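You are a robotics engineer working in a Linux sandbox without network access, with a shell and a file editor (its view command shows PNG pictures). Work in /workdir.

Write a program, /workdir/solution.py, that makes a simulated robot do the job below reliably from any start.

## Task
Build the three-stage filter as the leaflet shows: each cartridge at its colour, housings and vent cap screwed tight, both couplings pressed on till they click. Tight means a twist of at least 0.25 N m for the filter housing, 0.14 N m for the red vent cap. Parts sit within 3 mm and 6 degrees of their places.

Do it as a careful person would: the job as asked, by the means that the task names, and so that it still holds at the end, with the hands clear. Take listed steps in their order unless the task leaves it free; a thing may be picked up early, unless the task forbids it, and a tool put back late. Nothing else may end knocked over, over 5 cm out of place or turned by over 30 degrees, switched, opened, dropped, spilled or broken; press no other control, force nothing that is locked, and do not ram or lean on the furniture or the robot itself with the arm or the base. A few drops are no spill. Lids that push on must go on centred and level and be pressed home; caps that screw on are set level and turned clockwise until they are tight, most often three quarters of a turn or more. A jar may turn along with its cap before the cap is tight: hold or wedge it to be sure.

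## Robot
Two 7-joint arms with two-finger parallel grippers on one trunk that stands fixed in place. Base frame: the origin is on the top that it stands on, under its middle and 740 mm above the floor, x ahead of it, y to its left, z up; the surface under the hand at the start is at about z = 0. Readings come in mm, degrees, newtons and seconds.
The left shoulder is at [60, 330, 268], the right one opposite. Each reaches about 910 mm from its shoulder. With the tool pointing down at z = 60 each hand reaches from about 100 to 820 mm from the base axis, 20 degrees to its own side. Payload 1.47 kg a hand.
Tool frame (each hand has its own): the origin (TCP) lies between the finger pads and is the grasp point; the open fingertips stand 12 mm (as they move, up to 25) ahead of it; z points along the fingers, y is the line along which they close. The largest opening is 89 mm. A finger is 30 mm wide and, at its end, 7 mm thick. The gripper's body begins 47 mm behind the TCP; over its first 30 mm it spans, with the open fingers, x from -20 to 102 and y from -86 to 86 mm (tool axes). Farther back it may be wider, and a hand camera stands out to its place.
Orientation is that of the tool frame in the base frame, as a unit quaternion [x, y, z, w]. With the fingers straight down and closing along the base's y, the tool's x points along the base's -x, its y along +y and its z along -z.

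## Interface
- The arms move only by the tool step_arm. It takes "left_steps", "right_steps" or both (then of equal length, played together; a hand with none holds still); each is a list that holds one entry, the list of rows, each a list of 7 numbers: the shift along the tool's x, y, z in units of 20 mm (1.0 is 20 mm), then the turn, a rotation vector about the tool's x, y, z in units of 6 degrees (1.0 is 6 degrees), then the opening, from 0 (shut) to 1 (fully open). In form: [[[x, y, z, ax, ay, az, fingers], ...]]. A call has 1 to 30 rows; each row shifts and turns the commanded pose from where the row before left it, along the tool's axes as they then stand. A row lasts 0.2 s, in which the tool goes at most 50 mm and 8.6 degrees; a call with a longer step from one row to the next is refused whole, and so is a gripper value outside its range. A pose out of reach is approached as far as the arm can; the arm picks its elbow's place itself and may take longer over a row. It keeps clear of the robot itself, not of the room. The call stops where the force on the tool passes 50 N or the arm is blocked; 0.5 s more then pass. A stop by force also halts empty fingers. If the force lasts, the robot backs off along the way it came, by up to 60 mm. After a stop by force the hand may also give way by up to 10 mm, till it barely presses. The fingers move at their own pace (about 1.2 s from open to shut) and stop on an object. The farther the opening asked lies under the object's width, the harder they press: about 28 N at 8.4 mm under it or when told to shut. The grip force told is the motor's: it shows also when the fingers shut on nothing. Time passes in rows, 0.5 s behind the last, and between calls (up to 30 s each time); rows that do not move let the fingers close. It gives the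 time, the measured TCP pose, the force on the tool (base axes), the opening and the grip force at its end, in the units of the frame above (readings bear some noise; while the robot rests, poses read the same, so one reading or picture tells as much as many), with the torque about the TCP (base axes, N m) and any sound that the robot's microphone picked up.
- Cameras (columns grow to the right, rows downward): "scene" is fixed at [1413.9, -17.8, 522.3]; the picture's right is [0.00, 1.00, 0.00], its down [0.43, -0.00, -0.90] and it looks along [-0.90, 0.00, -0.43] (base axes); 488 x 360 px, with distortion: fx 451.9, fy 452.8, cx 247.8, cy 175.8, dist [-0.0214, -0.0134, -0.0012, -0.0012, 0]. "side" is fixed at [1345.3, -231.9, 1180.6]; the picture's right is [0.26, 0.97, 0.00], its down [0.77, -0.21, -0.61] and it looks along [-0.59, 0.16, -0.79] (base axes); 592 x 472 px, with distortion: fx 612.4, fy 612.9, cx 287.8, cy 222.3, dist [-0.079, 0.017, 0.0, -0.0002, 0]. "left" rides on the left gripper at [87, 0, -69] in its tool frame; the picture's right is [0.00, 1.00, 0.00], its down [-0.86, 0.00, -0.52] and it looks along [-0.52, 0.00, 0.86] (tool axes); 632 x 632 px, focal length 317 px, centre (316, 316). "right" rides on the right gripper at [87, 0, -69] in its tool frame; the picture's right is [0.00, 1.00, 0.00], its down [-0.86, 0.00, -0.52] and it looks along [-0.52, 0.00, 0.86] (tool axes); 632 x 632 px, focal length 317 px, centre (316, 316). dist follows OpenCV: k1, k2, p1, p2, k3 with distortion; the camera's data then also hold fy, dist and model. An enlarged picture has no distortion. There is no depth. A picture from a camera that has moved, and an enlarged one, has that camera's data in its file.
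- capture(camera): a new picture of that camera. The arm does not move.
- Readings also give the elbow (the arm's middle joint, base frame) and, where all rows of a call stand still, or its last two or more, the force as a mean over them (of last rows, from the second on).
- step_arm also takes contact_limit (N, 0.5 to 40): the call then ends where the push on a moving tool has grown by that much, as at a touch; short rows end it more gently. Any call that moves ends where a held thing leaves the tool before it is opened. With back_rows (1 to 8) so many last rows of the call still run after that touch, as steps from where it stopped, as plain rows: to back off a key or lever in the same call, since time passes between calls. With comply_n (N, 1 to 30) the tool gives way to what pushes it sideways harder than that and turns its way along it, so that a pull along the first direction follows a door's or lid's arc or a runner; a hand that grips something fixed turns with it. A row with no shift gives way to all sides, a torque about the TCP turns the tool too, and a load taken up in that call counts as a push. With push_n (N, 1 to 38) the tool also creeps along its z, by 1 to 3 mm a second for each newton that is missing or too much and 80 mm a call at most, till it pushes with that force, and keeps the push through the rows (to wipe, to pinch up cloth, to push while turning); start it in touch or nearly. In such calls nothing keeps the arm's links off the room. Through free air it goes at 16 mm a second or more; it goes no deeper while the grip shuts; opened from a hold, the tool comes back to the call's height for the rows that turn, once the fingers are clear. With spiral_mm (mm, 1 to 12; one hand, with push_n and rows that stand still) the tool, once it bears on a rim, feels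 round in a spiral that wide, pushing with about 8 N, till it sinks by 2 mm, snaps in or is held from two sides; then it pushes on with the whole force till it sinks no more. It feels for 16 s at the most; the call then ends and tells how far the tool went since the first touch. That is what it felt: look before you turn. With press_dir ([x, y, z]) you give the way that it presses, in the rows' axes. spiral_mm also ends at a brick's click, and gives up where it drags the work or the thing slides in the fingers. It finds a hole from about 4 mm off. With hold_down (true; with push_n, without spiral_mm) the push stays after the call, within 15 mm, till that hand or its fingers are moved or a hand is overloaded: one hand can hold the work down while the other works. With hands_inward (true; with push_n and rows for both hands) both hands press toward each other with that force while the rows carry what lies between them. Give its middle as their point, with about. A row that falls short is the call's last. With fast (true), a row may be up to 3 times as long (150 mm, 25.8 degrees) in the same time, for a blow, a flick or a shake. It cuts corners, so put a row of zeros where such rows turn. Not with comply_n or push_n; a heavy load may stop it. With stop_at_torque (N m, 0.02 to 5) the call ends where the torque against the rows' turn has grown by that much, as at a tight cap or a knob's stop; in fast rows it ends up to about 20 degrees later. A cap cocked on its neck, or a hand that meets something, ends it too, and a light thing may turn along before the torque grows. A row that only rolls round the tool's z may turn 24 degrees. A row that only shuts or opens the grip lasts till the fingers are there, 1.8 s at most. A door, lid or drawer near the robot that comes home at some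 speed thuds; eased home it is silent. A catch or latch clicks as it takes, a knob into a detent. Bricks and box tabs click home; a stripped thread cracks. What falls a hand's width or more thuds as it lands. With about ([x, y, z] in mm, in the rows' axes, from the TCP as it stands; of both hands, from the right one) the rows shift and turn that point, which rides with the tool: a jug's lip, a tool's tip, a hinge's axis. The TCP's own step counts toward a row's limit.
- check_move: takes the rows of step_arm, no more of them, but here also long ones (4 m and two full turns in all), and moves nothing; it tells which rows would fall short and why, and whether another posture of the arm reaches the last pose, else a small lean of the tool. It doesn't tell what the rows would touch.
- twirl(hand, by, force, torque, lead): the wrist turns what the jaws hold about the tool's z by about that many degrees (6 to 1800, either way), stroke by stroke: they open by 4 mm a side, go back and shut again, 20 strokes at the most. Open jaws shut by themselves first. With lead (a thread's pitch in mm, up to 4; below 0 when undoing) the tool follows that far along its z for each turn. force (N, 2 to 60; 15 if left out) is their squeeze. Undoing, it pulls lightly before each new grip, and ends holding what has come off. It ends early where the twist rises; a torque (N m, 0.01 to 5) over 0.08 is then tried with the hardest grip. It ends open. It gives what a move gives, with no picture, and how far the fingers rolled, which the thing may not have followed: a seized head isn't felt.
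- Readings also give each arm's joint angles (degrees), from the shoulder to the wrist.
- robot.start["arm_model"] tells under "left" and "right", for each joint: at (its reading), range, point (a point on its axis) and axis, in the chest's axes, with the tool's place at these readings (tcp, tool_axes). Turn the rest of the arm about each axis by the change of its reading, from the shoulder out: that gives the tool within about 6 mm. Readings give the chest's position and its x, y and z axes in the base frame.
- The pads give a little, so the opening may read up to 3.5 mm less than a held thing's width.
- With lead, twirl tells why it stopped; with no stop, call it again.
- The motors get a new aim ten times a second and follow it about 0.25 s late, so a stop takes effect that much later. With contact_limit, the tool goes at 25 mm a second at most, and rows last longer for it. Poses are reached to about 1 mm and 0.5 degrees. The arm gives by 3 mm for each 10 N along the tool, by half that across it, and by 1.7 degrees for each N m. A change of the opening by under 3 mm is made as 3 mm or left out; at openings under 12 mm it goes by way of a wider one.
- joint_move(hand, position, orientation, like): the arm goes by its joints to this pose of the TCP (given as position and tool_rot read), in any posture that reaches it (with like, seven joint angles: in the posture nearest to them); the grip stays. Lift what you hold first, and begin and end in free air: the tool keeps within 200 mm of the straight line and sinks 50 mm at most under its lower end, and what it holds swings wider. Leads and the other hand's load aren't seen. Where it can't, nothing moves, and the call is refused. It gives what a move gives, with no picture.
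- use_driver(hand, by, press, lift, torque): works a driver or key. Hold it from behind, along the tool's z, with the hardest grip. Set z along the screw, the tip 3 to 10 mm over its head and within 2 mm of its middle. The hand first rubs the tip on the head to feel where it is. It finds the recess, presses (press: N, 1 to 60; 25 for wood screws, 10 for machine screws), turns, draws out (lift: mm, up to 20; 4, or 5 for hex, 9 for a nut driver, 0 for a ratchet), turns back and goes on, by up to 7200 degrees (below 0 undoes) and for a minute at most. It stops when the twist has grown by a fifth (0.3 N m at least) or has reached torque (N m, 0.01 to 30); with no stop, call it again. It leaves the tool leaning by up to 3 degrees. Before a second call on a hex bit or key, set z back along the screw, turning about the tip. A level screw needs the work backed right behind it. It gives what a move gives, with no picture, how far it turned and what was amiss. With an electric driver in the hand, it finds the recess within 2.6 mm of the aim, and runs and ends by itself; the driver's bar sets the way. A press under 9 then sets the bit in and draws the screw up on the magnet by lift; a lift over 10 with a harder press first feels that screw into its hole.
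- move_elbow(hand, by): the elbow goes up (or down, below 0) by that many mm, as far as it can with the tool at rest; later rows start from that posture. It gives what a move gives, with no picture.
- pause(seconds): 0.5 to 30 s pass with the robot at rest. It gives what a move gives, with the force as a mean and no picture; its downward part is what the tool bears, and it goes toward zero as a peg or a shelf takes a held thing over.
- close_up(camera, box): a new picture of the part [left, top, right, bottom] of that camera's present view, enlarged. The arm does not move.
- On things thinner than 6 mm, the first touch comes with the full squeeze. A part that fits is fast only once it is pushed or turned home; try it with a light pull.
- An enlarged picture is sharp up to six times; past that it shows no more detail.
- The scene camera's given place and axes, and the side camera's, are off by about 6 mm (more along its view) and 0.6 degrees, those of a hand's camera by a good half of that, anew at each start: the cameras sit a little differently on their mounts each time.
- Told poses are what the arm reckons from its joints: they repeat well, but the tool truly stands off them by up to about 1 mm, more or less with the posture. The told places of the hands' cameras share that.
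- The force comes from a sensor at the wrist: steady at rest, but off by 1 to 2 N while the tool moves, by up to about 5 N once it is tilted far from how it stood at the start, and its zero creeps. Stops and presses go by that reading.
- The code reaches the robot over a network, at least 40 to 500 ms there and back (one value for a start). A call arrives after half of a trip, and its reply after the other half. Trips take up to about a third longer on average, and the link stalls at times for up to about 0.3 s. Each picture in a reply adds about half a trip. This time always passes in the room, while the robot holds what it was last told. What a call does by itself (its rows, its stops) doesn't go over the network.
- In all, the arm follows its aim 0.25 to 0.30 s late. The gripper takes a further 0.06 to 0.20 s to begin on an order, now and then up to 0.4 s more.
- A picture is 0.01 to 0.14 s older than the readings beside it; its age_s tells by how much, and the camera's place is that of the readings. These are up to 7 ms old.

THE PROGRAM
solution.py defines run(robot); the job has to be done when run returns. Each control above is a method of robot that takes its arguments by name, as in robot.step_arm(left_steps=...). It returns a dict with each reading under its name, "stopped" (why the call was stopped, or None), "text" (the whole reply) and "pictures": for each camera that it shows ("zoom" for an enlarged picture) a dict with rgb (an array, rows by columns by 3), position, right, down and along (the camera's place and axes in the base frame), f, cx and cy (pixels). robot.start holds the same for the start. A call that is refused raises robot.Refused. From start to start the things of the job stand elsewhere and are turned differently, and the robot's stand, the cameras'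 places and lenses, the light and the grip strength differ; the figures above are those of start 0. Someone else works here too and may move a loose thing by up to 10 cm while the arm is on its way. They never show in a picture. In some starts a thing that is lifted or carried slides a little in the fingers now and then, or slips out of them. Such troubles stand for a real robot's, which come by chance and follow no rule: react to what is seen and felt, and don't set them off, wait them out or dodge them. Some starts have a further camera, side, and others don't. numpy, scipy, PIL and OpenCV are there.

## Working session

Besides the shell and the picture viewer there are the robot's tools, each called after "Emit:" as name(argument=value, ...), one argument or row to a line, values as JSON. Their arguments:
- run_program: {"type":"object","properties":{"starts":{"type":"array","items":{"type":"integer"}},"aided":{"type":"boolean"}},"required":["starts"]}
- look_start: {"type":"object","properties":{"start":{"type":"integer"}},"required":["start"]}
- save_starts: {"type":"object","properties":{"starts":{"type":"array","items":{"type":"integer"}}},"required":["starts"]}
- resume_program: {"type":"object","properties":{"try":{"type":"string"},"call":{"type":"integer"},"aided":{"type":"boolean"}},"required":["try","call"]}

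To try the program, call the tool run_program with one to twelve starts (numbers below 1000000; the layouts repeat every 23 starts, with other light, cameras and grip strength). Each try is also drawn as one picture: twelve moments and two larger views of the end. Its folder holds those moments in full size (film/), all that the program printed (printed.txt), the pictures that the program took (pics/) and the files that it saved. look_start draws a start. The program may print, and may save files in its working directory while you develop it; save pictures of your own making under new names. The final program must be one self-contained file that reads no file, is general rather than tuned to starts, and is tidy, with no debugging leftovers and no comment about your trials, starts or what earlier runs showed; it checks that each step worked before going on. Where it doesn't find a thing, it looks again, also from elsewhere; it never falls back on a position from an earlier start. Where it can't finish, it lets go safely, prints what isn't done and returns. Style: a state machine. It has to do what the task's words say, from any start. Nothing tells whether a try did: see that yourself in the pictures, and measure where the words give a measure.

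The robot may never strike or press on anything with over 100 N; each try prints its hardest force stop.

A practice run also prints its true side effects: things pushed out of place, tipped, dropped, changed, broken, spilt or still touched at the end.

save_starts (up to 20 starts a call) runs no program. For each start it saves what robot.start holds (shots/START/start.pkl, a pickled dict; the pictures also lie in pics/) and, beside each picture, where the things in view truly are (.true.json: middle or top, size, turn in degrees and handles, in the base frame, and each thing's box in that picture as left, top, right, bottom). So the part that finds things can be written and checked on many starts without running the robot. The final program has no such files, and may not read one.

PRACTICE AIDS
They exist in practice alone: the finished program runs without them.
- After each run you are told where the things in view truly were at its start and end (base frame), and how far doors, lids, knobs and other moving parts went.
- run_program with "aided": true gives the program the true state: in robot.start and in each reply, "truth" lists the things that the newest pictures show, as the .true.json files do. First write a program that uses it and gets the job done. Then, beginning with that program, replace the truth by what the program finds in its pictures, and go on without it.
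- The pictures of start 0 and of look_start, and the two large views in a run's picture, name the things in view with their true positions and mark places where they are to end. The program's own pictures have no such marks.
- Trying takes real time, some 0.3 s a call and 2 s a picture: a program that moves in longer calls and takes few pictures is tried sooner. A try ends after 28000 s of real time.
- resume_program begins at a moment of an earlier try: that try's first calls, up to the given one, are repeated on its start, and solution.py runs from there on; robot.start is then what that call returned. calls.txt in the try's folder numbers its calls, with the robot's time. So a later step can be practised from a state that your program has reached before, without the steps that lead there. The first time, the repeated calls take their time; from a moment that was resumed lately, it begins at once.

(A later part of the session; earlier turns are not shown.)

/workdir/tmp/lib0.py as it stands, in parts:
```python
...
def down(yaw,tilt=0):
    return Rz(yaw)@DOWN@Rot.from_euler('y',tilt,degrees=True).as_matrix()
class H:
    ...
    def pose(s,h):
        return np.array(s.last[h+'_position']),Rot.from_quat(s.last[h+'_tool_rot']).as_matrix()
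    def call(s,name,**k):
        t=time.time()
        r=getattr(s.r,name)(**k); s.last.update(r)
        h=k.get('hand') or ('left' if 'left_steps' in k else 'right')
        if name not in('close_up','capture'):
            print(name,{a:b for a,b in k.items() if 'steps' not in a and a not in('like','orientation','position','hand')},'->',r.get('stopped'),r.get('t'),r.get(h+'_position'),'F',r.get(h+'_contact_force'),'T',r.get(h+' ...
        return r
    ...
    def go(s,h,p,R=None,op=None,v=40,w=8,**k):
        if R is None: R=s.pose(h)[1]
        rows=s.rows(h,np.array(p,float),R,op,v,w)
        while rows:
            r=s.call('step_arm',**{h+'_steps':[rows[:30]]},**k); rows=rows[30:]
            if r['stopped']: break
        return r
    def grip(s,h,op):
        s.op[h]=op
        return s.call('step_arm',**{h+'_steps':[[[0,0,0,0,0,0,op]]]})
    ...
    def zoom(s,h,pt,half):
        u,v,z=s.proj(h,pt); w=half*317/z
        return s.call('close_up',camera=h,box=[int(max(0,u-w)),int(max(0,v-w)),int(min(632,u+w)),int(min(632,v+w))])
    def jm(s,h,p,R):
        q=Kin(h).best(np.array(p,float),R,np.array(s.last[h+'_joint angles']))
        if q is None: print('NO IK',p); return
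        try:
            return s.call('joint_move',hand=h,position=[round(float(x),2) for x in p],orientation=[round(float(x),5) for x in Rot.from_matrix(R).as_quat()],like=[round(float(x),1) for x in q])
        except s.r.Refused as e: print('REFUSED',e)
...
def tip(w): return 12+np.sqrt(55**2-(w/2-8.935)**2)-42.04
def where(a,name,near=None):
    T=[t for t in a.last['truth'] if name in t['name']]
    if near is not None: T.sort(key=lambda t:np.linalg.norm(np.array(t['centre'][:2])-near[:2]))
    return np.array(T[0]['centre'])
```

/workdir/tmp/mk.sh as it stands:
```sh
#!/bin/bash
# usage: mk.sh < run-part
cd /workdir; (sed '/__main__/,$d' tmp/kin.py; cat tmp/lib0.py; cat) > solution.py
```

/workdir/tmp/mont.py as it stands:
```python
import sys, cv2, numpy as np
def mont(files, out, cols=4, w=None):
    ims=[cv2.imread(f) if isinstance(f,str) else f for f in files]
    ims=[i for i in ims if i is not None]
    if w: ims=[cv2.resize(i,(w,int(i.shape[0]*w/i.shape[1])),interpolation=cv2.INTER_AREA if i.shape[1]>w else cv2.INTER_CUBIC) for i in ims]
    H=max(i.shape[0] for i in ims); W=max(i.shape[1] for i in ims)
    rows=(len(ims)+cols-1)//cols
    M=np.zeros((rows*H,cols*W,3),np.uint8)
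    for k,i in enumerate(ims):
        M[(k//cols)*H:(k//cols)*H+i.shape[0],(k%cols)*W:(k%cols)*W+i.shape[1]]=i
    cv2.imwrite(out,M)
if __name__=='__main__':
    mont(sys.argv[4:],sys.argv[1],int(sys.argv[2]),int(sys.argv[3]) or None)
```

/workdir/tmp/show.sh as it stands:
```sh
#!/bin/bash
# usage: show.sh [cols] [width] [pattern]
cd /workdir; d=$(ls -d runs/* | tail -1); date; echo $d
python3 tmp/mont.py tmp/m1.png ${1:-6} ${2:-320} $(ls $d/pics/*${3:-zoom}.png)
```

Emit:
run_program(
  starts=[0],
  aided=true,
)

```text
start 0: the program ran to its end; ended at 75 s after 43 calls; force stops 0; side effects: none; picture: runs/013_start0/film.png
truly, at the start (base frame, mm): red seal ring middle [430.0, -57.0, 21.0], turned -6.0 degrees; white sediment cartridge middle [168.0, -73.0, 42.0], turned 154.0 degrees; red seal ring middle [515.0, -66.0, 21.0], turned -6.0 degrees; black carbon cartridge middle [345.0, -19.0, 42.0], turned 165.0 degrees; red seal ring middle [599.0, -75.0, 21.0], turned -6.0 degrees; orange ceramic cartridge middle [247.0, -98.0, 42.0], turned -162.0 degrees; filter housing middle [857.0, 59.0, 29.0], turned -76.0 degrees; filter housing middle [871.0, -83.0, 29.0], turned -77.0 degrees; filter housing middle [745.0, -193.0, 29.0], turned 42.0 degrees; blue hose coupling middle [197.0, 36.0, 13.0], turned 46.0 degrees; green hose coupling middle [188.0, 241.0, 13.0], turned -109.0 degrees; red vent cap middle [600.0, -209.0, 10.0], turned -119.0 degrees; filter leaflet middle [615.0, 300.0, 133.0], turned 12.0 degrees; seal board middle [515.0, -66.0, 11.0], turned -6.0 degrees
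truly, at the end (base frame, mm): red seal ring middle [430.0, -58.0, 21.0], turned -7.0 degrees; white sediment cartridge middle [168.0, -73.0, 42.0], turned 154.0 degrees; red seal ring middle [515.0, -65.0, 21.0], turned -6.0 degrees; black carbon cartridge middle [345.0, -19.0, 42.0], turned 165.0 degrees; red seal ring middle [600.0, -75.0, 21.0], turned -6.0 degrees; orange ceramic cartridge middle [247.0, -98.0, 42.0], turned -162.0 degrees; filter housing middle [857.0, 59.0, 29.0], turned -76.0 degrees; filter housing middle [871.0, -83.0, 29.0], turned -77.0 degrees; filter housing middle [745.0, -193.0, 29.0], turned 42.0 degrees; blue hose coupling middle [197.0, 36.0, 13.0], turned 46.0 degrees; green hose coupling middle [188.0, 241.0, 13.0], turned -109.0 degrees; red vent cap middle [600.0, -209.0, 10.0], turned -119.0 degrees; seal board middle [516.0, -67.0, 11.0], turned -6.0 degrees; filter leaflet middle [615.0, 300.0, 133.0], turned 12.0 degrees
changed by as much as was asked; the commanded pose now lies on the row's line, as far along as the tool got 48.3 [515.7, -65.3, 45.5] F [0.3, -0.1, 0.9] T [-0.02, 0.09, 0.0] op 52.0 0.2 J7 36.6 | ["stopped in row 13 (right hand): the force on the tool changed by as much as was asked; the commanded pose now lies on the row's line, as far along as the tool got"]
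step_arm {} -> None 49.8 [515.7, -65.3, 45.5] F [0.5, 0.0, 0.5] T [-0.01, 0.06, 0.0] op 72.0 0.1 J7 36.6 | []
step_arm {} -> None 51.8 [513.6, -66.3, 129.4] F [0.3, 0.0, -0.1] T [0.01, 0.04, 0.0] op 72.0 0.0 J7 36.5 | []
step_arm {} -> None 52.9 [513.8, -66.2, 129.5] F [0.3, -0.1, 0.0] T [0.02, 0.04, 0.0] op 72.0 0.2 J7 36.5 | []
joint_move {} -> None 54.1 [429.6, -56.6, 130.3] F [0.3, -0.3, 0.4] T [0.04, 0.05, -0.01] op 72.0 0.1 J7 43.0 | []
step_arm {} -> None 56.5 [429.6, -57.8, 30.3] F [0.4, -0.3, 0.1] T [0.03, 0.05, 0.01] op 72.0 0.0 J7 43.9 | []
step_arm {} -> None 58.1 [429.5, -57.7, 30.8] F [0.2, -0.4, 0.8] T [0.05, 0.04, 0.01] op 58.0 25.3 J7 43.9 | []
step_arm {} -> stopped in row 1 (right hand): the held thing left the tool; the commanded pose is now the measured one 59.1 [429.6, -57.9, 55.6] F [0.2, -0.3, 0.3] T [0.03, 0.03, 0.0] op 48.0 0.1 J7 43.6 | ['stopped in row 1 (right hand): the held thing left the tool; the commanded pose is now the measured one']
[([430.0, -58.0, 21.0], 0, [18.0, 23.0])]
pause {'seconds': 2} -> None 62.3 [429.8, -57.8, 55.6] F [0.0, -0.1, 0.0] T [0.02, 0.0, 0.0] op 48.0 0.1 J7 43.6 | []
pause {'seconds': 2} -> None 65.1 [429.8, -57.7, 55.6] F [0.0, -0.2, 0.2] T [0.02, 0.01, -0.01] op 48.0 0.1 J7 43.6 | []
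[([430.0, -58.0, 21.0], 0, [18.0, 23.0])]
step_arm {} -> None 66.8 [428.9, -58.1, 105.6] F [-0.1, -0.3, -0.1] T [0.04, -0.01, 0.0] op 48.0 0.1 J7 43.1 | []
[([430.0, -58.0, 21.0], 0, [18.0, 23.0])]
step_arm {'contact_limit': 3} -> stopped in row 13 (right hand): the force on the tool changed by as much as was asked; the commanded pose now lies on the row's line, as far along as the tool got 70.8 [431.3, -57.0, 46.1] F [0.1, 0.3, 0.6] T [0.0, -0.03, 0.01] op 48.0 0.0 J7 43.8 | ["stopped in row 13 (right hand): the force on the tool changed by as much as was asked; the commanded pose now lies on the row's line, as far along as the tool got"]
step_arm {} -> None 72.5 [431.2, -57.0, 46.0] F [-0.1, -0.2, 0.0] T [0.02, -0.02, 0.01] op 72.0 0.1 J7 43.8 | []
step_arm {} -> None 74.5 [430.1, -56.6, 130.4] F [0.2, 0.0, 0.6] T [0.0, 0.02, 0.01] op 72.0 0.1 J7 42.9 | []
```

```bash
cd /workdir; cut -c1-150 runs/013_start0/printed.txt; tmp/show.sh 9 200
```

```text
joint_move {} -> None 2.9 [250.1, 449.5, 399.5] F [0.1, -0.2, -0.1] T [0.04, 0.01, 0.0] op 88.8 0.1 J7 -112.2 | []
step_arm {} -> None 4.4 [549.9, -330.2, 287.0] F [0.0, 0.0, 0.0] T [-0.01, 0.0, 0.0] op 72.0 0.1 J7 -150.9 | []
joint_move {} -> None 8.9 [599.7, -74.9, 129.6] F [0.6, 0.0, 0.1] T [-0.02, 0.1, 0.0] op 72.0 0.0 J7 31.0 | []
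step_arm {} -> None 11.2 [599.5, -74.8, 30.9] F [-0.2, 0.1, 0.3] T [-0.02, -0.03, 0.0] op 72.0 0.1 J7 31.0 | []
step_arm {} -> None 12.6 [599.3, -74.9, 30.8] F [-0.1, 0.0, 0.5] T [-0.02, -0.01, 0.0] op 58.0 7.2 J7 31.1 | []
step_arm {} -> stopped in row 1 (right hand): the held thing left the tool; the commanded pose is now the measured one 13.9 [599.4, -75.5, 56.1] F [0.
[([599.0, -75.0, 21.0], 0, [18.0, 23.0])]
pause {'seconds': 2} -> None 17.1 [599.5, -75.3, 56.2] F [0.0, -0.2, -0.1] T [0.02, 0.01, 0.01] op 54.8 0.0 J7 31.0 | []
pause {'seconds': 2} -> None 19.9 [599.5, -75.3, 56.2] F [-0.1, -0.2, -0.1] T [0.02, -0.01, 0.0] op 54.8 0.0 J7 31.0 | []
[([599.0, -75.0, 21.0], 0, [18.0, 23.0])]
step_arm {} -> None 21.6 [598.8, -75.5, 105.6] F [0.0, -0.1, 0.1] T [0.0, 0.0, 0.01] op 54.8 0.1 J7 31.1 | []
[([599.0, -75.0, 21.0], 0, [18.0, 23.0])]
step_arm {'contact_limit': 3} -> None 25.6 [599.2, -75.2, 44.8] F [-0.6, -0.5, 2.1] T [0.01, 0.06, -0.01] op 54.8 0.3 J7 31.1 | []
step_arm {} -> None 27.0 [599.2, -75.2, 43.5] F [0.3, -0.1, 0.2] T [0.01, 0.05, 0.0] op 72.0 0.0 J7 31.1 | []
step_arm {} -> None 29.1 [599.3, -75.1, 130.7] F [0.1, -0.3, -0.2] T [0.03, 0.01, 0.0] op 72.0 0.2 J7 31.0 | []
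step_arm {} -> None 30.1 [599.4, -75.1, 130.3] F [0.1, -0.2, 0.0] T [0.02, 0.02, 0.0] op 72.0 0.1 J7 31.0 | []
joint_move {} -> None 31.6 [514.5, -66.5, 129.8] F [-0.2, -0.4, -0.4] T [0.06, -0.02, 0.0] op 72.0 0.0 J7 36.3 | []
step_arm {} -> None 33.8 [515.1, -65.0, 31.8] F [0.2, 0.3, 0.1] T [-0.04, 0.02, 0.0] op 72.0 0.0 J7 36.6 | []
step_arm {} -> None 35.2 [514.9, -65.5, 31.7] F [-0.2, 0.2, 0.6] T [-0.03, 0.01, 0.01] op 58.0 14.9 J7 36.6 | []
step_arm {} -> stopped in row 1 (right hand): the held thing left the tool; the commanded pose is now the measured one 36.2 [513.9, -65.5, 55.5] F [0.
[([514.0, -65.0, 21.0], 0, [18.0, 23.0])]
pause {'seconds': 2} -> None 39.4 [514.2, -65.5, 55.5] F [-0.1, -0.1, 0.1] T [0.01, -0.02, 0.01] op 52.0 0.1 J7 36.6 | []
pause {'seconds': 2} -> None 42.3 [514.2, -65.5, 55.5] F [0.0, -0.1, 0.1] T [0.0, -0.01, 0.01] op 52.0 0.0 J7 36.6 | []
[([514.0, -65.0, 21.0], 0, [18.0, 23.0])]
step_arm {} -> None 44.1 [513.8, -65.5, 105.6] F [0.4, 0.1, 0.1] T [-0.02, 0.07, 0.0] op 52.0 0.1 J7 36.5 | []
[([514.0, -65.0, 21.0], 0, [18.0, 23.0])]
step_arm {'contact_limit': 3} -> stopped in row 13 (right hand): the force on the tool changed by as much as was asked; the commanded pose now lies on
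step_arm {} -> None 49.8 [515.7, -65.3, 45.5] F [0.5, 0.0, 0.5] T [-0.01, 0.06, 0.0] op 72.0 0.1 J7 36.6 | []
step_arm {} -> None 51.8 [513.6, -66.3, 129.4] F [0.3, 0.0, -0.1] T [0.01, 0.04, 0.0] op 72.0 0.0 J7 36.5 | []
step_arm {} -> None 52.9 [513.8, -66.2, 129.5] F [0.3, -0.1, 0.0] T [0.02, 0.04, 0.0] op 72.0 0.2 J7 36.5 | []
joint_move {} -> None 54.1 [429.6, -56.6, 130.3] F [0.3, -0.3, 0.4] T [0.04, 0.05, -0.01] op 72.0 0.1 J7 43.0 | []
step_arm {} -> None 56.5 [429.6, -57.8, 30.3] F [0.4, -0.3, 0.1] T [0.03, 0.05, 0.01] op 72.0 0.0 J7 43.9 | []
step_arm {} -> None 58.1 [429.5, -57.7, 30.8] F [0.2, -0.4, 0.8] T [0.05, 0.04, 0.01] op 58.0 25.3 J7 43.9 | []
step_arm {} -> stopped in row 1 (right hand): the held thing left the tool; the commanded pose is now the measured one 59.1 [429.6, -57.9, 55.6] F [0.
[([430.0, -58.0, 21.0], 0, [18.0, 23.0])]
pause {'seconds': 2} -> None 62.3 [429.8, -57.8, 55.6] F [0.0, -0.1, 0.0] T [0.02, 0.0, 0.0] op 48.0 0.1 J7 43.6 | []
pause {'seconds': 2} -> None 65.1 [429.8, -57.7, 55.6] F [0.0, -0.2, 0.2] T [0.02, 0.01, -0.01] op 48.0 0.1 J7 43.6 | []
[([430.0, -58.0, 21.0], 0, [18.0, 23.0])]
step_arm {} -> None 66.8 [428.9, -58.1, 105.6] F [-0.1, -0.3, -0.1] T [0.04, -0.01, 0.0] op 48.0 0.1 J7 43.1 | []
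[([430.0, -58.0, 21.0], 0, [18.0, 23.0])]
step_arm {'contact_limit': 3} -> stopped in row 13 (right hand): the force on the tool changed by as much as was asked; the commanded pose now lies on
step_arm {} -> None 72.5 [431.2, -57.0, 46.0] F [-0.1, -0.2, 0.0] T [0.02, -0.02, 0.01] op 72.0 0.1 J7 43.8 | []
step_arm {} -> None 74.5 [430.1, -56.6, 130.4] F [0.2, 0.0, 0.6] T [0.0, 0.02, 0.01] op 72.0 0.1 J7 42.9 | []
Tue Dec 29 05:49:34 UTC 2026
runs/013_start0
```

View /workdir/tmp/m1.png

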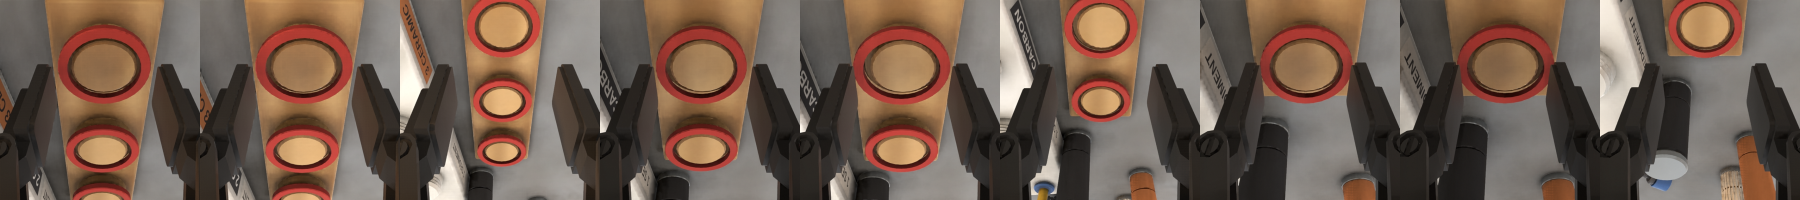

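```bash
cd /workdir; sed -i "s/print(name,{a:b.*/print(name[:5],{a:b for a,b in k.items() if 'steps' not in a and a not in('like','orientation','position','hand')} or '','->',(r.get('stopped') or '')[:70],r.get('t'),r.get(h+'_position'),'F',r.get(h+'_contact_force'),'Tz',r.get(h+'_torque')[2],'op',r.get(h+'_opening'),r.get(h+'_gripper_force'),[l for l in r['text'].split('\\\\n') if not l.startswith(('left_','right_','chest','t:','right joints','left joints','stopped'))] or '')/" tmp/lib0.py; grep -n "print(name" tmp/lib0.py; tmp/mk.sh <<'E'
def run(robot):
    a=H(robot); h='right'
    a.jm('left',[250,450,400],down(100))
    R=down(174)
    def ring(c): print('     RING',[(t['centre'],t['tilt'],t['foot_top_z']) for t in a.last['truth'] if 'ring' in t['name'] and abs(t['centre'][0]-c[0])<30])
    for c,w,z,steps in(((599.4,-75),0,9,(30,0,20)),((514.7,-66),43,9,(1.5,)*8+(10,20)),((430,-57),43,9,(9,0,2,2,10,20))):
        a.grip(h,72/89)
        a.jm(h,[*c,130],R)
        a.go(h,[*c,z+tip(58)],R,v=15); a.grip(h,w/89)
        for s in steps:
            a.call('step_arm',right_steps=[[[0,0,-s/20,0,0,0,a.op[h]]]]); a.zoom(h,a.pose(h)[0]-[0,0,15],50); ring(c)
        a.go(h,[*c,z+tip(58)+14],R,v=5,contact_limit=3)
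        a.grip(h,72/89)
        a.go(h,[*c,130],R,v=15)
E
```

```text
17:            print(name[:5],{a:b for a,b in k.items() if 'steps' not in a and a not in('like','orientation','position','hand')} or '','->',(r.get('stopped') or '')[:70],r.get('t'),r.get(h+'_position'),'F',r.get(h+'_contact_force'),'Tz',r.get(h+'_torque')[2],'op',r.get(h+'_opening'),r.get(h+'_gripper_force'),[l for l in r['text'].split('\n') if not l.startswith(('left_','right_','chest','t:','right joints','left joints','stopped'))] or '')
```

Emit:
run_program(
  starts=[0],
  aided=true,
)

```text
start 0: the program ran to its end; ended at 73 s after 60 calls; force stops 0; side effects: none; picture: runs/014_start0/film.png
truly, at the start (base frame, mm): red seal ring middle [430.0, -57.0, 21.0], turned -6.0 degrees; white sediment cartridge middle [168.0, -73.0, 42.0], turned 154.0 degrees; red seal ring middle [515.0, -66.0, 21.0], turned -6.0 degrees; black carbon cartridge middle [345.0, -19.0, 42.0], turned 165.0 degrees; red seal ring middle [599.0, -75.0, 21.0], turned -6.0 degrees; orange ceramic cartridge middle [247.0, -98.0, 42.0], turned -162.0 degrees; filter housing middle [857.0, 59.0, 29.0], turned -76.0 degrees; filter housing middle [871.0, -83.0, 29.0], turned -77.0 degrees; filter housing middle [745.0, -193.0, 29.0], turned 42.0 degrees; blue hose coupling middle [197.0, 36.0, 13.0], turned 46.0 degrees; green hose coupling middle [188.0, 241.0, 13.0], turned -109.0 degrees; red vent cap middle [600.0, -209.0, 10.0], turned -119.0 degrees; filter leaflet middle [615.0, 300.0, 133.0], turned 12.0 degrees; seal board middle [515.0, -66.0, 11.0], turned -6.0 degrees
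truly, at the end (base frame, mm): red seal ring middle [446.0, -59.0, 21.0], turned 2.0 degrees; white sediment cartridge middle [168.0, -73.0, 42.0], turned 154.0 degrees; red seal ring middle [531.0, -45.0, 19.0], turned 4.0 degrees; black carbon cartridge middle [345.0, -19.0, 42.0], turned 165.0 degrees; red seal ring middle [607.0, -61.0, 19.0], turned 1.0 degrees; orange ceramic cartridge middle [247.0, -98.0, 42.0], turned -162.0 degrees; filter housing middle [857.0, 59.0, 29.0], turned -76.0 degrees; filter housing middle [871.0, -83.0, 29.0], turned -77.0 degrees; filter housing middle [745.0, -193.0, 29.0], turned 42.0 degrees; blue hose coupling middle [197.0, 36.0, 13.0], turned 46.0 degrees; green hose coupling middle [188.0, 241.0, 13.0], turned -109.0 degrees; red vent cap middle [600.0, -209.0, 10.0], turned -119.0 degrees; seal board middle [531.0, -56.0, 11.0], turned 0.0 degrees; filter leaflet middle [615.0, 300.0, 133.0], turned 12.0 degrees
, -63.6, 46.8] F [-0.7, -1.8, 14.5] Tz -0.08 op 47.5 13.6 
     RING [([528.0, -61.0, 31.0], 22, [16.0, 45.0])]
step_  ->  40.4 [518.5, -63.8, 46.6] F [-1.3, -1.4, 13.0] Tz -0.09 op 47.2 13.5 
     RING [([528.0, -61.0, 31.0], 22, [16.0, 46.0])]
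step_  ->  42.0 [518.1, -63.9, 46.8] F [0.3, -0.6, 10.6] Tz -0.06 op 47.2 13.2 
     RING [([527.0, -61.0, 31.0], 23, [16.0, 46.0])]
step_  ->  43.4 [517.5, -64.2, 47.3] F [0.5, 0.1, 7.7] Tz -0.05 op 47.2 12.6 
     RING [([527.0, -62.0, 31.0], 23, [16.0, 46.0])]
step_  -> stopped in row 1 (right hand): the held thing left the tool; the comma 44.6 [514.6, -66.0, 43.7] F [0.6, -0.4, 0.4] Tz 0.0 op 42.4 0.1 
     RING [([526.0, -58.0, 20.0], 18, [8.0, 31.0])]
step_  ->  46.2 [514.0, -65.7, 63.0] F [0.3, 0.0, 0.0] Tz 0.01 op 42.4 0.1 
     RING [([526.0, -55.0, 19.0], 19, [6.0, 32.0])]
step_ {'contact_limit': 3} ->  48.3 [515.9, -65.8, 44.8] F [0.2, 0.1, -0.1] Tz 0.0 op 42.4 0.1 
step_  ->  50.0 [515.8, -65.8, 44.9] F [0.0, 0.1, -0.1] Tz 0.0 op 72.5 0.1 
step_  ->  52.1 [514.5, -66.5, 130.3] F [0.2, -0.3, 0.1] Tz 0.0 op 72.5 0.1 
step_  ->  53.1 [514.6, -66.6, 130.0] F [0.2, -0.2, 0.2] Tz 0.0 op 72.5 0.1 
joint  ->  54.5 [429.3, -56.7, 130.1] F [0.0, -0.1, 0.3] Tz 0.0 op 72.5 0.1 
step_  ->  56.7 [430.0, -58.0, 29.8] F [0.0, 0.0, 0.1] Tz 0.0 op 72.5 0.1 
step_  ->  58.9 [430.5, -57.6, 30.2] F [0.7, 0.5, 1.3] Tz 0.0 op 54.4 28.4 
step_  ->  59.9 [429.9, -57.6, 38.0] F [0.5, 0.0, -1.4] Tz 0.0 op 54.4 28.2 
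     RING [([441.0, -84.0, 45.0], 90, [11.0, 79.0])]
step_  ->  61.4 [429.9, -57.9, 38.4] F [0.2, -0.1, -1.6] Tz 0.0 op 54.4 28.0 
     RING [([441.0, -84.0, 45.0], 90, [11.0, 79.0])]
step_  -> stopped in row 1 (right hand): the held thing left the tool; the comma 62.8 [430.8, -57.8, 40.3] F [0.3, -0.2, -1.5] Tz 0.0 op 54.4 27.5 
     RING [([442.0, -84.0, 46.0], 90, [12.0, 80.0])]
step_  ->  64.3 [430.6, -58.1, 41.3] F [-0.1, 0.1, -1.8] Tz 0.0 op 54.4 27.5 
     RING [([442.0, -84.0, 48.0], 90, [14.0, 82.0])]
step_  ->  65.8 [430.9, -58.4, 51.3] F [0.1, 0.0, -1.6] Tz -0.01 op 54.4 27.9 
     RING [([442.0, -84.0, 58.0], 90, [24.0, 92.0])]
step_  ->  67.3 [430.1, -57.9, 71.5] F [0.4, -0.1, -2.0] Tz 0.01 op 54.4 27.7 
     RING [([442.0, -84.0, 78.0], 90, [44.0, 112.0])]
step_ {'contact_limit': 3} ->  69.8 [430.9, -56.7, 44.1] F [0.0, -0.3, -1.7] Tz 0.01 op 54.4 27.8 
step_  ->  71.2 [430.9, -56.9, 44.7] F [0.1, -0.1, -0.1] Tz 0.0 op 72.5 0.0 
step_  ->  73.2 [430.3, -56.8, 129.6] F [0.2, 0.1, 0.1] Tz 0.0 op 72.5 0.0
```

```bash
cd /workdir; cut -c1-170 runs/014_start0/printed.txt | head -42; tmp/show.sh 7 220
```

```text
joint  ->  2.9 [249.8, 450.2, 400.3] F [0.0, -0.2, -0.1] Tz -0.01 op 88.8 0.1 
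step_  ->  4.4 [549.9, -330.2, 287.0] F [0.0, 0.0, 0.0] Tz 0.0 op 72.0 0.1 
joint  ->  8.9 [599.8, -74.9, 130.1] F [0.4, 0.0, 0.0] Tz 0.0 op 72.0 0.0 
step_  ->  11.2 [599.2, -74.6, 30.5] F [0.0, 0.0, 0.2] Tz -0.01 op 72.0 0.1 
step_  ->  13.4 [599.4, -75.0, 30.0] F [-0.1, -0.2, 0.4] Tz 0.0 op 58.0 27.1 
step_  -> stopped in row 1 (right hand): the held thing left the tool; the comma 14.8 [599.1, -74.6, 59.5] F [-0.1, -0.4, -0.1] Tz 0.0 op 0.0 3.8 
     RING [([597.0, -79.0, 20.0], 19, [4.0, 35.0])]
step_  ->  16.2 [599.2, -74.7, 59.5] F [-0.1, -0.3, 0.0] Tz 0.0 op 0.0 22.7 
     RING [([597.0, -80.0, 19.0], 17, [4.0, 34.0])]
step_  ->  17.8 [599.1, -74.4, 80.5] F [0.1, 0.0, 0.2] Tz 0.0 op 0.0 22.3 
     RING [([597.0, -80.0, 19.0], 17, [4.0, 34.0])]
step_ {'contact_limit': 3} -> stopped in row 8 (right hand): the force on the tool changed by as muc 21.0 [598.6, -75.2, 46.3] F [0.3, -0.1, 0.3] Tz 0.0 op 0.0 21.7 
step_  ->  23.0 [598.7, -75.3, 46.3] F [0.0, 0.2, 0.2] Tz 0.0 op 72.0 0.0 
step_  ->  25.1 [599.4, -74.6, 129.7] F [-0.2, -0.3, 0.0] Tz 0.0 op 72.0 0.1 
step_  ->  26.2 [599.3, -74.7, 129.6] F [-0.2, -0.6, -0.2] Tz -0.01 op 72.0 0.0 
joint  ->  27.6 [514.5, -66.3, 130.1] F [0.0, -0.1, 0.0] Tz 0.0 op 72.0 0.1 
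step_  ->  29.8 [517.3, -62.4, 36.1] F [0.2, 1.9, 7.8] Tz 0.02 op 74.0 3.2 
step_  ->  31.4 [520.2, -64.1, 45.5] F [-5.2, -4.6, 26.2] Tz 0.0 op 49.6 17.0 
step_  ->  32.9 [520.1, -63.8, 46.7] F [-4.9, -5.1, 24.2] Tz -0.06 op 47.5 13.9 
     RING [([530.0, -61.0, 31.0], 23, [17.0, 46.0])]
step_  ->  34.5 [519.9, -63.6, 46.5] F [-3.1, -3.2, 21.9] Tz -0.07 op 47.5 13.6 
     RING [([529.0, -61.0, 31.0], 22, [16.0, 45.0])]
step_  ->  36.0 [519.7, -63.6, 46.6] F [-3.5, -2.6, 19.5] Tz -0.07 op 47.5 14.0 
     RING [([529.0, -61.0, 31.0], 22, [16.0, 45.0])]
step_  ->  37.5 [519.4, -63.7, 46.5] F [-1.9, -1.9, 17.0] Tz -0.08 op 47.5 14.1 
     RING [([529.0, -61.0, 31.0], 22, [16.0, 45.0])]
step_  ->  38.9 [519.0, -63.6, 46.8] F [-0.7, -1.8, 14.5] Tz -0.08 op 47.5 13.6 
     RING [([528.0, -61.0, 31.0], 22, [16.0, 45.0])]
step_  ->  40.4 [518.5, -63.8, 46.6] F [-1.3, -1.4, 13.0] Tz -0.09 op 47.2 13.5 
     RING [([528.0, -61.0, 31.0], 22, [16.0, 46.0])]
step_  ->  42.0 [518.1, -63.9, 46.8] F [0.3, -0.6, 10.6] Tz -0.06 op 47.2 13.2 
     RING [([527.0, -61.0, 31.0], 23, [16.0, 46.0])]
step_  ->  43.4 [517.5, -64.2, 47.3] F [0.5, 0.1, 7.7] Tz -0.05 op 47.2 12.6 
     RING [([527.0, -62.0, 31.0], 23, [16.0, 46.0])]
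step_  -> stopped in row 1 (right hand): the held thing left the tool; the comma 44.6 [514.6, -66.0, 43.7] F [0.6, -0.4, 0.4] Tz 0.0 op 42.4 0.1 
     RING [([526.0, -58.0, 20.0], 18, [8.0, 31.0])]
step_  ->  46.2 [514.0, -65.7, 63.0] F [0.3, 0.0, 0.0] Tz 0.01 op 42.4 0.1 
     RING [([526.0, -55.0, 19.0], 19, [6.0, 32.0])]
step_ {'contact_limit': 3} ->  48.3 [515.9, -65.8, 44.8] F [0.2, 0.1, -0.1] Tz 0.0 op 42.4 0.1 
step_  ->  50.0 [515.8, -65.8, 44.9] F [0.0, 0.1, -0.1] Tz 0.0 op 72.5 0.1 
step_  ->  52.1 [514.5, -66.5, 130.3] F [0.2, -0.3, 0.1] Tz 0.0 op 72.5 0.1 
step_  ->  53.1 [514.6, -66.6, 130.0] F [0.2, -0.2, 0.2] Tz 0.0 op 72.5 0.1 
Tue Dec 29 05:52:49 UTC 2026
runs/014_start0
```

View /workdir/tmp/m1.png

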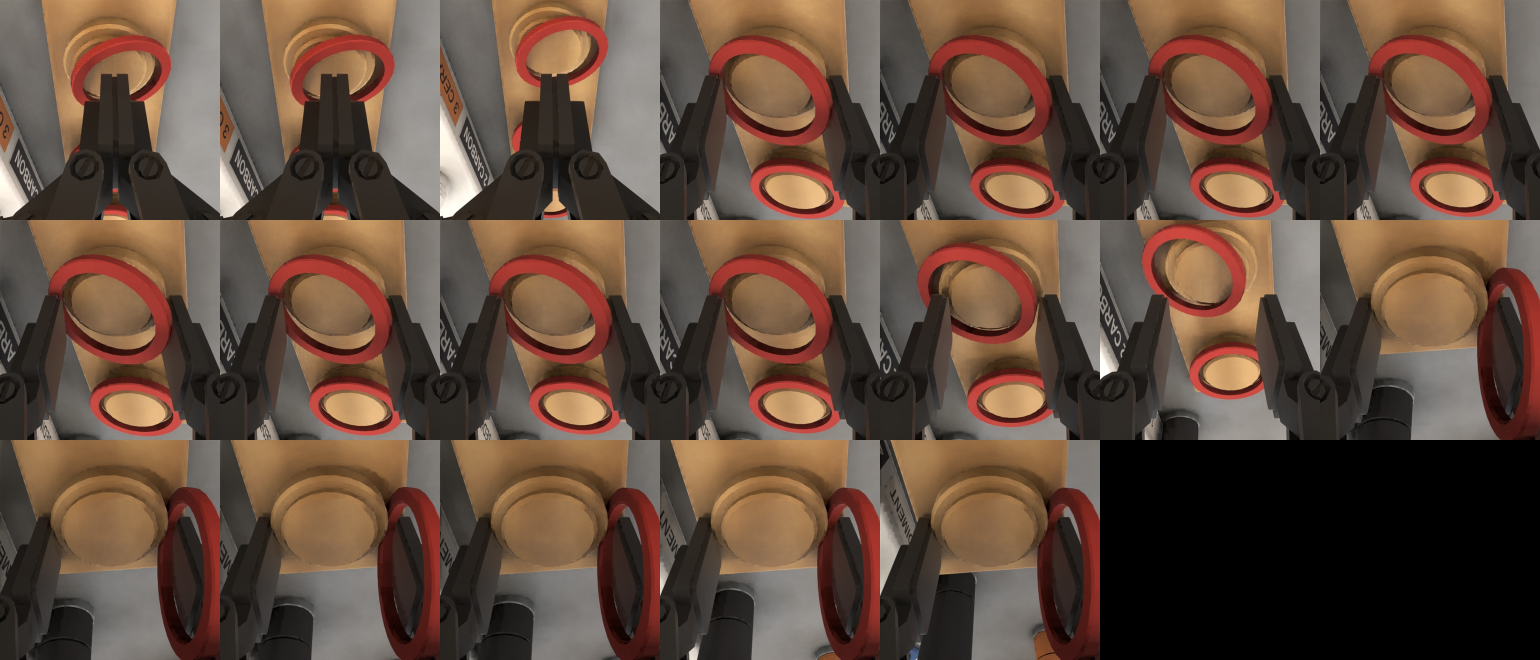

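```bash
cd /workdir; cat >> tmp/lib0.py <<'E'
def fine(a,h,p,R,n=3):
    for i in range(n):
        e=np.array(p)-a.pose(h)[0]
        if np.linalg.norm(e)<0.3: break
        a.go(h,p,R,v=2)
def along(a,h,d,dist,step,**k):
    R=a.pose(h)[1]; d=R.T@np.array(d,float); n=int(round(dist/step))
    return a.call('step_arm',**{h+'_steps':[[[*[float(x) for x in d*step/20],0,0,0,a.op[h]]]*n]},**k)
E
tmp/mk.sh <<'E'
def run(robot):
    a=H(robot); h='right'
    a.jm('left',[250,450,400],down(100))
    def ring(c): print('     RING',[(t['centre'],t['tilt'],t['foot_top_z']) for t in a.last['truth'] if 'ring' in t['name'] and abs(t['centre'][0]-c[0])<30],where(a,'board'))
    for c,th,rad,op in(((599.4,-75),0,23,20),((514.7,-66),20,26,15),((430,-57),40,26,15)):
        R=down(174,-th)
        a.grip(h,op/89)
        a.jm(h,[*c,130],R); a.zoom(h,[*c,20],50); c=where(a,'ring',c)[:2]
        y=R[:,1]
        corner=R@np.array([15.5*np.sign(-R[2,0])*(th>0),0,tip(op)])
        p=np.array([*c,22.])+y*rad-corner-[.7,0,0]
        a.go(h,p+[0,0,15],R,v=20); a.go(h,p+[0,0,4],R,v=3); fine(a,h,p+[0,0,4],R); print('expect',p)
        along(a,h,[0,0,-1],7.5,.25,contact_limit=0.8)
        a.call('pause',seconds=.5); a.zoom(h,[*c,20],45)
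        a.grip(h,0); a.zoom(h,[*c,20],45); ring(c)
        along(a,h,[0,0,1],8,2); a.zoom(h,[*c,28],45); ring(c)
        along(a,h,[0,0,1],40,10); a.zoom(h,[*c,68],45); ring(c)
        along(a,h,[0,0,-1],46,4.6,contact_limit=2)
        a.grip(h,op/89); along(a,h,[0,0,1],60,20)
E
```

```text
(no output)
```

Emit:
run_program(
  starts=[0],
  aided=true,
)

```text
start 0: the program ran to its end; ended at 88 s after 58 calls; force stops 0; side effects: none; picture: runs/015_start0/film.png
truly, at the start (base frame, mm): red seal ring middle [430.0, -57.0, 21.0], turned -6.0 degrees; white sediment cartridge middle [168.0, -73.0, 42.0], turned 154.0 degrees; red seal ring middle [515.0, -66.0, 21.0], turned -6.0 degrees; black carbon cartridge middle [345.0, -19.0, 42.0], turned 165.0 degrees; red seal ring middle [599.0, -75.0, 21.0], turned -6.0 degrees; orange ceramic cartridge middle [247.0, -98.0, 42.0], turned -162.0 degrees; filter housing middle [857.0, 59.0, 29.0], turned -76.0 degrees; filter housing middle [871.0, -83.0, 29.0], turned -77.0 degrees; filter housing middle [745.0, -193.0, 29.0], turned 42.0 degrees; blue hose coupling middle [197.0, 36.0, 13.0], turned 46.0 degrees; green hose coupling middle [188.0, 241.0, 13.0], turned -109.0 degrees; red vent cap middle [600.0, -209.0, 10.0], turned -119.0 degrees; filter leaflet middle [615.0, 300.0, 133.0], turned 12.0 degrees; seal board middle [515.0, -66.0, 11.0], turned -6.0 degrees
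truly, at the end (base frame, mm): red seal ring middle [430.0, -58.0, 21.0], turned -8.0 degrees; white sediment cartridge middle [168.0, -73.0, 42.0], turned 154.0 degrees; red seal ring middle [517.0, -68.0, 21.0], turned -13.0 degrees; black carbon cartridge middle [345.0, -19.0, 42.0], turned 165.0 degrees; red seal ring middle [599.0, -74.0, 21.0], turned -5.0 degrees; orange ceramic cartridge middle [247.0, -98.0, 42.0], turned -162.0 degrees; filter housing middle [857.0, 59.0, 29.0], turned -76.0 degrees; filter housing middle [871.0, -83.0, 29.0], turned -77.0 degrees; filter housing middle [745.0, -193.0, 29.0], turned 42.0 degrees; blue hose coupling middle [197.0, 36.0, 13.0], turned 46.0 degrees; green hose coupling middle [188.0, 241.0, 13.0], turned -109.0 degrees; red vent cap middle [600.0, -209.0, 10.0], turned -119.0 degrees; seal board middle [515.0, -65.0, 11.0], turned -6.0 degrees; filter leaflet middle [615.0, 300.0, 133.0], turned 12.0 degrees
_ {'contact_limit': 0.8} -> stopped in row 23 (right hand): the force on the tool changed by as mu 46.9 [505.7, -90.9, 50.8] F [0.2, -0.3, 0.5] Tz -0.01 op 14.8 0.0 
pause {'seconds': 0.5} ->  48.2 [505.7, -90.9, 50.8] F [0.1, -0.3, 0.5] Tz -0.01 op 14.8 0.1 
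step_  ->  50.0 [505.6, -90.9, 50.7] F [0.3, -0.3, 0.3] Tz -0.01 op 0.0 22.4 
     RING [([517.0, -68.0, 21.0], 4, [15.0, 26.0])] [515. -65.  11.]
step_  ->  52.1 [505.2, -91.2, 58.7] F [0.4, -0.1, 0.0] Tz 0.0 op 0.0 22.5 
     RING [([517.0, -68.0, 21.0], 4, [15.0, 26.0])] [515. -65.  11.]
step_  ->  54.1 [505.8, -91.4, 99.3] F [0.3, 0.1, 0.1] Tz 0.0 op 0.0 22.2 
     RING [([517.0, -68.0, 21.0], 4, [15.0, 26.0])] [515. -65.  11.]
step_ {'contact_limit': 2} ->  57.4 [505.9, -91.5, 52.8] F [-0.1, -0.6, 0.4] Tz -0.02 op 0.0 22.2 
step_  ->  58.8 [505.9, -91.6, 53.0] F [0.0, -0.4, 0.4] Tz -0.01 op 14.8 0.0 
step_  ->  60.2 [506.3, -91.7, 112.3] F [0.2, -0.1, 0.0] Tz 0.0 op 14.8 0.1 
step_  ->  61.3 [506.7, -91.6, 112.4] F [0.1, 0.0, 0.0] Tz 0.0 op 14.8 0.1 
joint  ->  62.7 [430.3, -56.5, 130.4] F [0.3, 0.1, -0.2] Tz 0.01 op 14.8 0.0 
step_  ->  64.7 [430.0, -82.8, 65.7] F [0.2, -0.3, 0.0] Tz -0.03 op 14.8 0.1 
step_  ->  66.3 [430.5, -82.5, 55.4] F [0.1, -0.3, 0.3] Tz -0.03 op 14.8 0.0 
step_  ->  67.4 [431.5, -82.1, 55.6] F [-0.2, -0.3, 0.0] Tz -0.03 op 14.8 0.1 
step_  ->  68.4 [430.5, -82.4, 54.5] F [0.3, -0.5, -0.5] Tz -0.05 op 14.8 0.1 
step_  ->  69.5 [430.4, -82.2, 55.3] F [0.3, -0.1, 0.1] Tz -0.02 op 14.8 0.0 
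expect [430.71773529 -82.29222525  51.06933428]
step_ {'contact_limit': 0.8} -> stopped in row 18 (right hand): the force on the tool changed by as mu 73.9 [431.7, -82.1, 50.9] F [0.1, 0.3, 0.8] Tz 0.05 op 14.8 0.0 
pause {'seconds': 0.5} ->  75.2 [431.7, -82.1, 50.9] F [0.2, 0.3, 0.5] Tz 0.05 op 14.8 0.2 
step_  ->  77.3 [430.5, -82.2, 50.6] F [0.3, 0.2, 0.0] Tz 0.03 op 0.0 22.5 
     RING [([430.0, -58.0, 20.0], 1, [17.0, 24.0])] [515. -65.  11.]
step_  ->  79.4 [431.1, -82.2, 59.3] F [0.1, -0.3, -0.1] Tz -0.02 op 0.0 22.3 
     RING [([430.0, -58.0, 21.0], 0, [18.0, 23.0])] [515. -65.  11.]
step_  ->  81.7 [430.6, -82.8, 98.8] F [0.1, -0.1, -0.3] Tz -0.01 op 0.0 23.0 
     RING [([430.0, -58.0, 21.0], 0, [18.0, 23.0])] [515. -65.  11.]
step_ {'contact_limit': 2} ->  85.1 [431.6, -82.4, 52.5] F [0.1, -0.3, 0.1] Tz -0.03 op 0.0 22.9 
step_  ->  86.5 [431.7, -82.4, 52.6] F [0.1, -0.2, 0.0] Tz -0.02 op 14.8 0.1 
step_  ->  87.9 [431.2, -83.3, 112.5] F [-0.1, 0.1, -0.2] Tz 0.01 op 14.8 0.0
```

```bash
cd /workdir; cut -c1-170 runs/015_start0/printed.txt | head -36; tmp/show.sh 5 280
```

```text
joint  ->  2.9 [250.0, 449.9, 400.3] F [-0.1, -0.2, -0.2] Tz 0.0 op 88.8 0.1 
step_  ->  5.0 [549.9, -330.2, 287.0] F [0.1, 0.0, 0.0] Tz 0.0 op 20.4 0.1 
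joint  ->  9.6 [599.6, -75.2, 129.6] F [0.2, -0.3, -0.2] Tz -0.01 op 20.4 0.1 
step_  ->  11.6 [595.8, -98.0, 62.8] F [0.4, -0.1, 0.2] Tz 0.0 op 20.4 0.0 
step_  ->  13.4 [595.7, -97.2, 50.5] F [0.3, -0.2, 0.2] Tz -0.01 op 20.4 0.1 
step_  ->  14.5 [595.8, -97.3, 50.3] F [0.2, -0.3, 0.1] Tz -0.01 op 20.4 0.1 
step_  ->  15.5 [596.9, -98.6, 51.5] F [0.3, 0.3, 0.1] Tz 0.0 op 20.4 0.0 
step_  ->  16.5 [595.4, -97.4, 51.3] F [0.0, -0.1, 0.2] Tz 0.0 op 20.4 0.0 
expect [595.89584534 -97.87400359  46.9496879 ]
step_ {'contact_limit': 0.8} -> stopped in row 20 (right hand): the force on the tool changed by as mu 21.3 [595.2, -97.9, 47.3] F [-0.1, -0.1, 0.4] Tz 0.01 op 20.4 0.1 
pause {'seconds': 0.5} ->  22.6 [595.2, -97.9, 47.3] F [0.0, -0.1, 0.5] Tz 0.0 op 20.4 0.0 
step_  ->  24.4 [595.1, -97.9, 47.4] F [-0.4, -0.1, 0.7] Tz 0.01 op 0.0 21.5 
     RING [([599.0, -74.0, 20.0], 0, [18.0, 23.0])] [515. -66.  11.]
step_  ->  26.4 [595.0, -97.7, 54.8] F [0.1, -0.1, 0.3] Tz 0.0 op 0.0 20.9 
     RING [([599.0, -74.0, 21.0], 0, [18.0, 23.0])] [515. -66.  11.]
step_  ->  28.6 [595.2, -98.0, 95.0] F [-0.4, -0.2, -0.1] Tz 0.0 op 0.0 20.6 
     RING [([599.0, -74.0, 21.0], 0, [18.0, 23.0])] [515. -66.  11.]
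step_ {'contact_limit': 2} ->  31.9 [595.0, -97.6, 49.1] F [0.0, -0.2, 0.2] Tz 0.01 op 0.0 20.9 
step_  ->  33.4 [594.9, -97.6, 49.2] F [0.0, -0.2, 0.2] Tz 0.01 op 19.9 0.1 
step_  ->  34.9 [595.0, -97.7, 109.5] F [0.3, 0.2, -0.1] Tz 0.0 op 19.9 0.0 
step_  ->  36.1 [595.2, -97.6, 109.6] F [0.1, 0.2, 0.0] Tz 0.0 op 14.8 0.1 
joint  ->  37.7 [514.3, -65.6, 130.3] F [0.1, 0.1, 0.1] Tz 0.01 op 14.8 0.1 
step_  ->  39.8 [505.8, -91.8, 65.4] F [0.2, -0.1, -0.1] Tz 0.0 op 14.8 0.2 
step_  ->  41.4 [505.6, -91.1, 54.9] F [0.3, -0.4, 0.0] Tz -0.01 op 14.8 0.0 
expect [505.58050268 -91.22675917  50.73844578]
step_ {'contact_limit': 0.8} -> stopped in row 23 (right hand): the force on the tool changed by as mu 46.9 [505.7, -90.9, 50.8] F [0.2, -0.3, 0.5] Tz -0.01 op 14.8 0.0 
pause {'seconds': 0.5} ->  48.2 [505.7, -90.9, 50.8] F [0.1, -0.3, 0.5] Tz -0.01 op 14.8 0.1 
step_  ->  50.0 [505.6, -90.9, 50.7] F [0.3, -0.3, 0.3] Tz -0.01 op 0.0 22.4 
     RING [([517.0, -68.0, 21.0], 4, [15.0, 26.0])] [515. -65.  11.]
step_  ->  52.1 [505.2, -91.2, 58.7] F [0.4, -0.1, 0.0] Tz 0.0 op 0.0 22.5 
     RING [([517.0, -68.0, 21.0], 4, [15.0, 26.0])] [515. -65.  11.]
step_  ->  54.1 [505.8, -91.4, 99.3] F [0.3, 0.1, 0.1] Tz 0.0 op 0.0 22.2 
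     RING [([517.0, -68.0, 21.0], 4, [15.0, 26.0])] [515. -65.  11.]
step_ {'contact_limit': 2} ->  57.4 [505.9, -91.5, 52.8] F [-0.1, -0.6, 0.4] Tz -0.02 op 0.0 22.2 
step_  ->  58.8 [505.9, -91.6, 53.0] F [0.0, -0.4, 0.4] Tz -0.01 op 14.8 0.0 
step_  ->  60.2 [506.3, -91.7, 112.3] F [0.2, -0.1, 0.0] Tz 0.0 op 14.8 0.1 
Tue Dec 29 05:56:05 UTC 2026
runs/015_start0
```

View /workdir/tmp/m1.png

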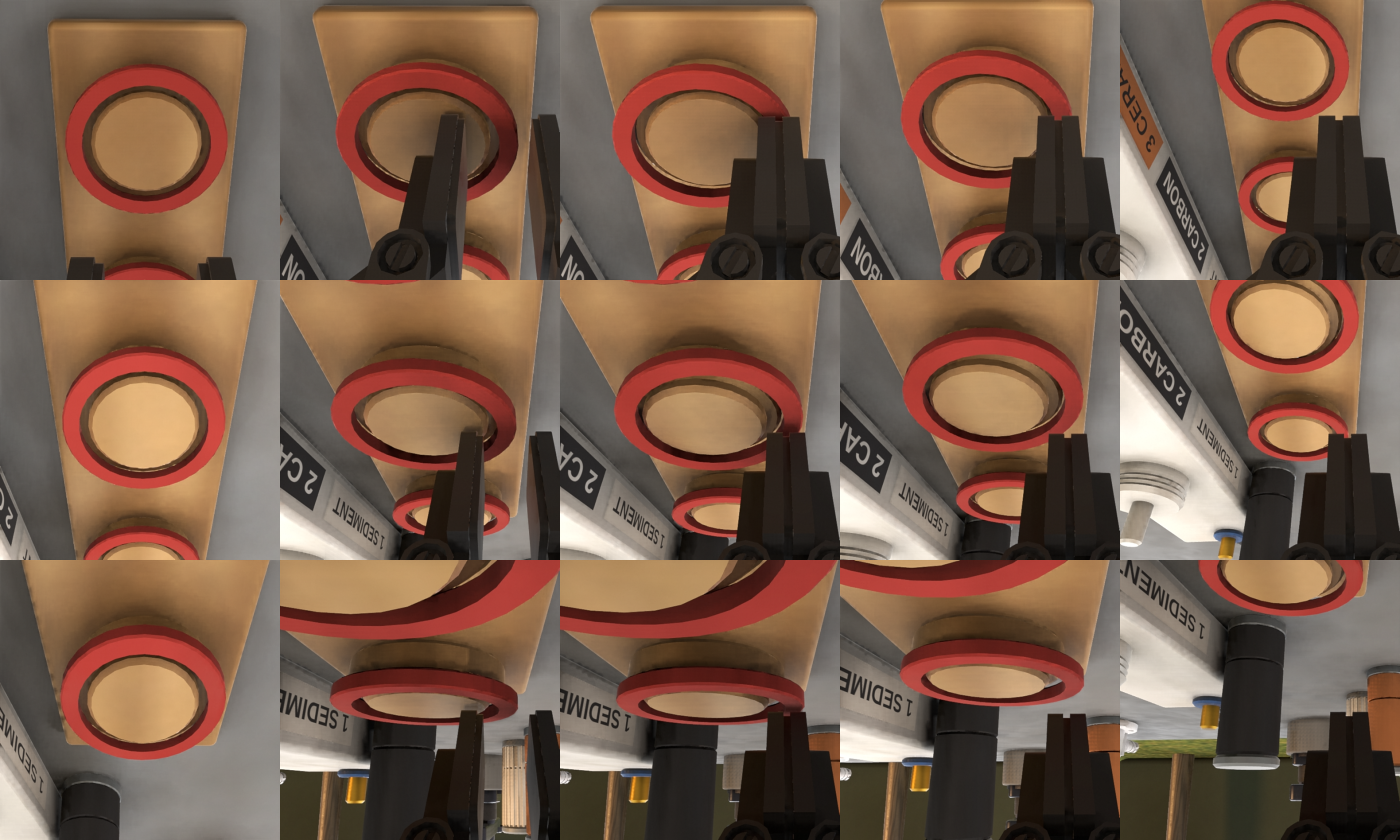

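```bash
cd /workdir; tmp/mk.sh <<'E'
def run(robot):
    a=H(robot); h='right'
    a.jm('left',[250,450,400],down(100))
    def ring(c):
        T=sorted([t for t in a.last['truth'] if 'ring' in t['name']],key=lambda t:np.linalg.norm(np.array(t['centre'][:2])-c[:2]))[0]
        print('     RING',T['centre'],T['tilt'],T['foot_top_z'],where(a,'board'))
    c=np.array([514.7,-66,20.5]); R=down(84)
    a.grip(h,72/89); a.jm(h,[*c[:2],130],R)
    a.go(h,[*c[:2],13+tip(58)],R,v=15); a.grip(h,50/89)
    p0,R0=a.pose(h); piv=c-R[:,0]*25-[0,0,2.5]
    for ang in (3,6,10,14,18,22):
        M=Rot.from_rotvec(R[:,1]*np.radians(ang)).as_matrix()
        if (M@(c-piv))[2]<(c-piv)[2]: M=M.T
        a.go(h,piv+M@(p0-piv)-[0,0,.3],M@R0,v=1,w=1.5); a.zoom(h,c,50); ring(c)
    along(a,h,-R[:,0],80,20); a.zoom(h,c-R[:,0]*60,100); ring(c-R[:,0]*60)
    a.grip(h,72/89); along(a,h,[0,0,1],80,20); a.call('capture',camera=h); c=where(a,'ring',c-R[:,0]*70); ring(c)
    R=down(84); a.jm(h,[*c[:2],100],R); a.go(h,[*c[:2],1+tip(50)],R,v=10)
    a.grip(h,50/89); a.zoom(h,c,50); ring(c); a.call('pause',seconds=1)
    along(a,h,[0,0,1],20,5); a.zoom(h,c+[0,0,20],50); ring(c); a.call('pause',seconds=3);a.zoom(h,c+[0,0,20],50); ring(c)
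    along(a,h,[0,0,-1],20,5); a.grip(h,72/89); along(a,h,[0,0,1],80,20)
E
```

```text
(no output)
```

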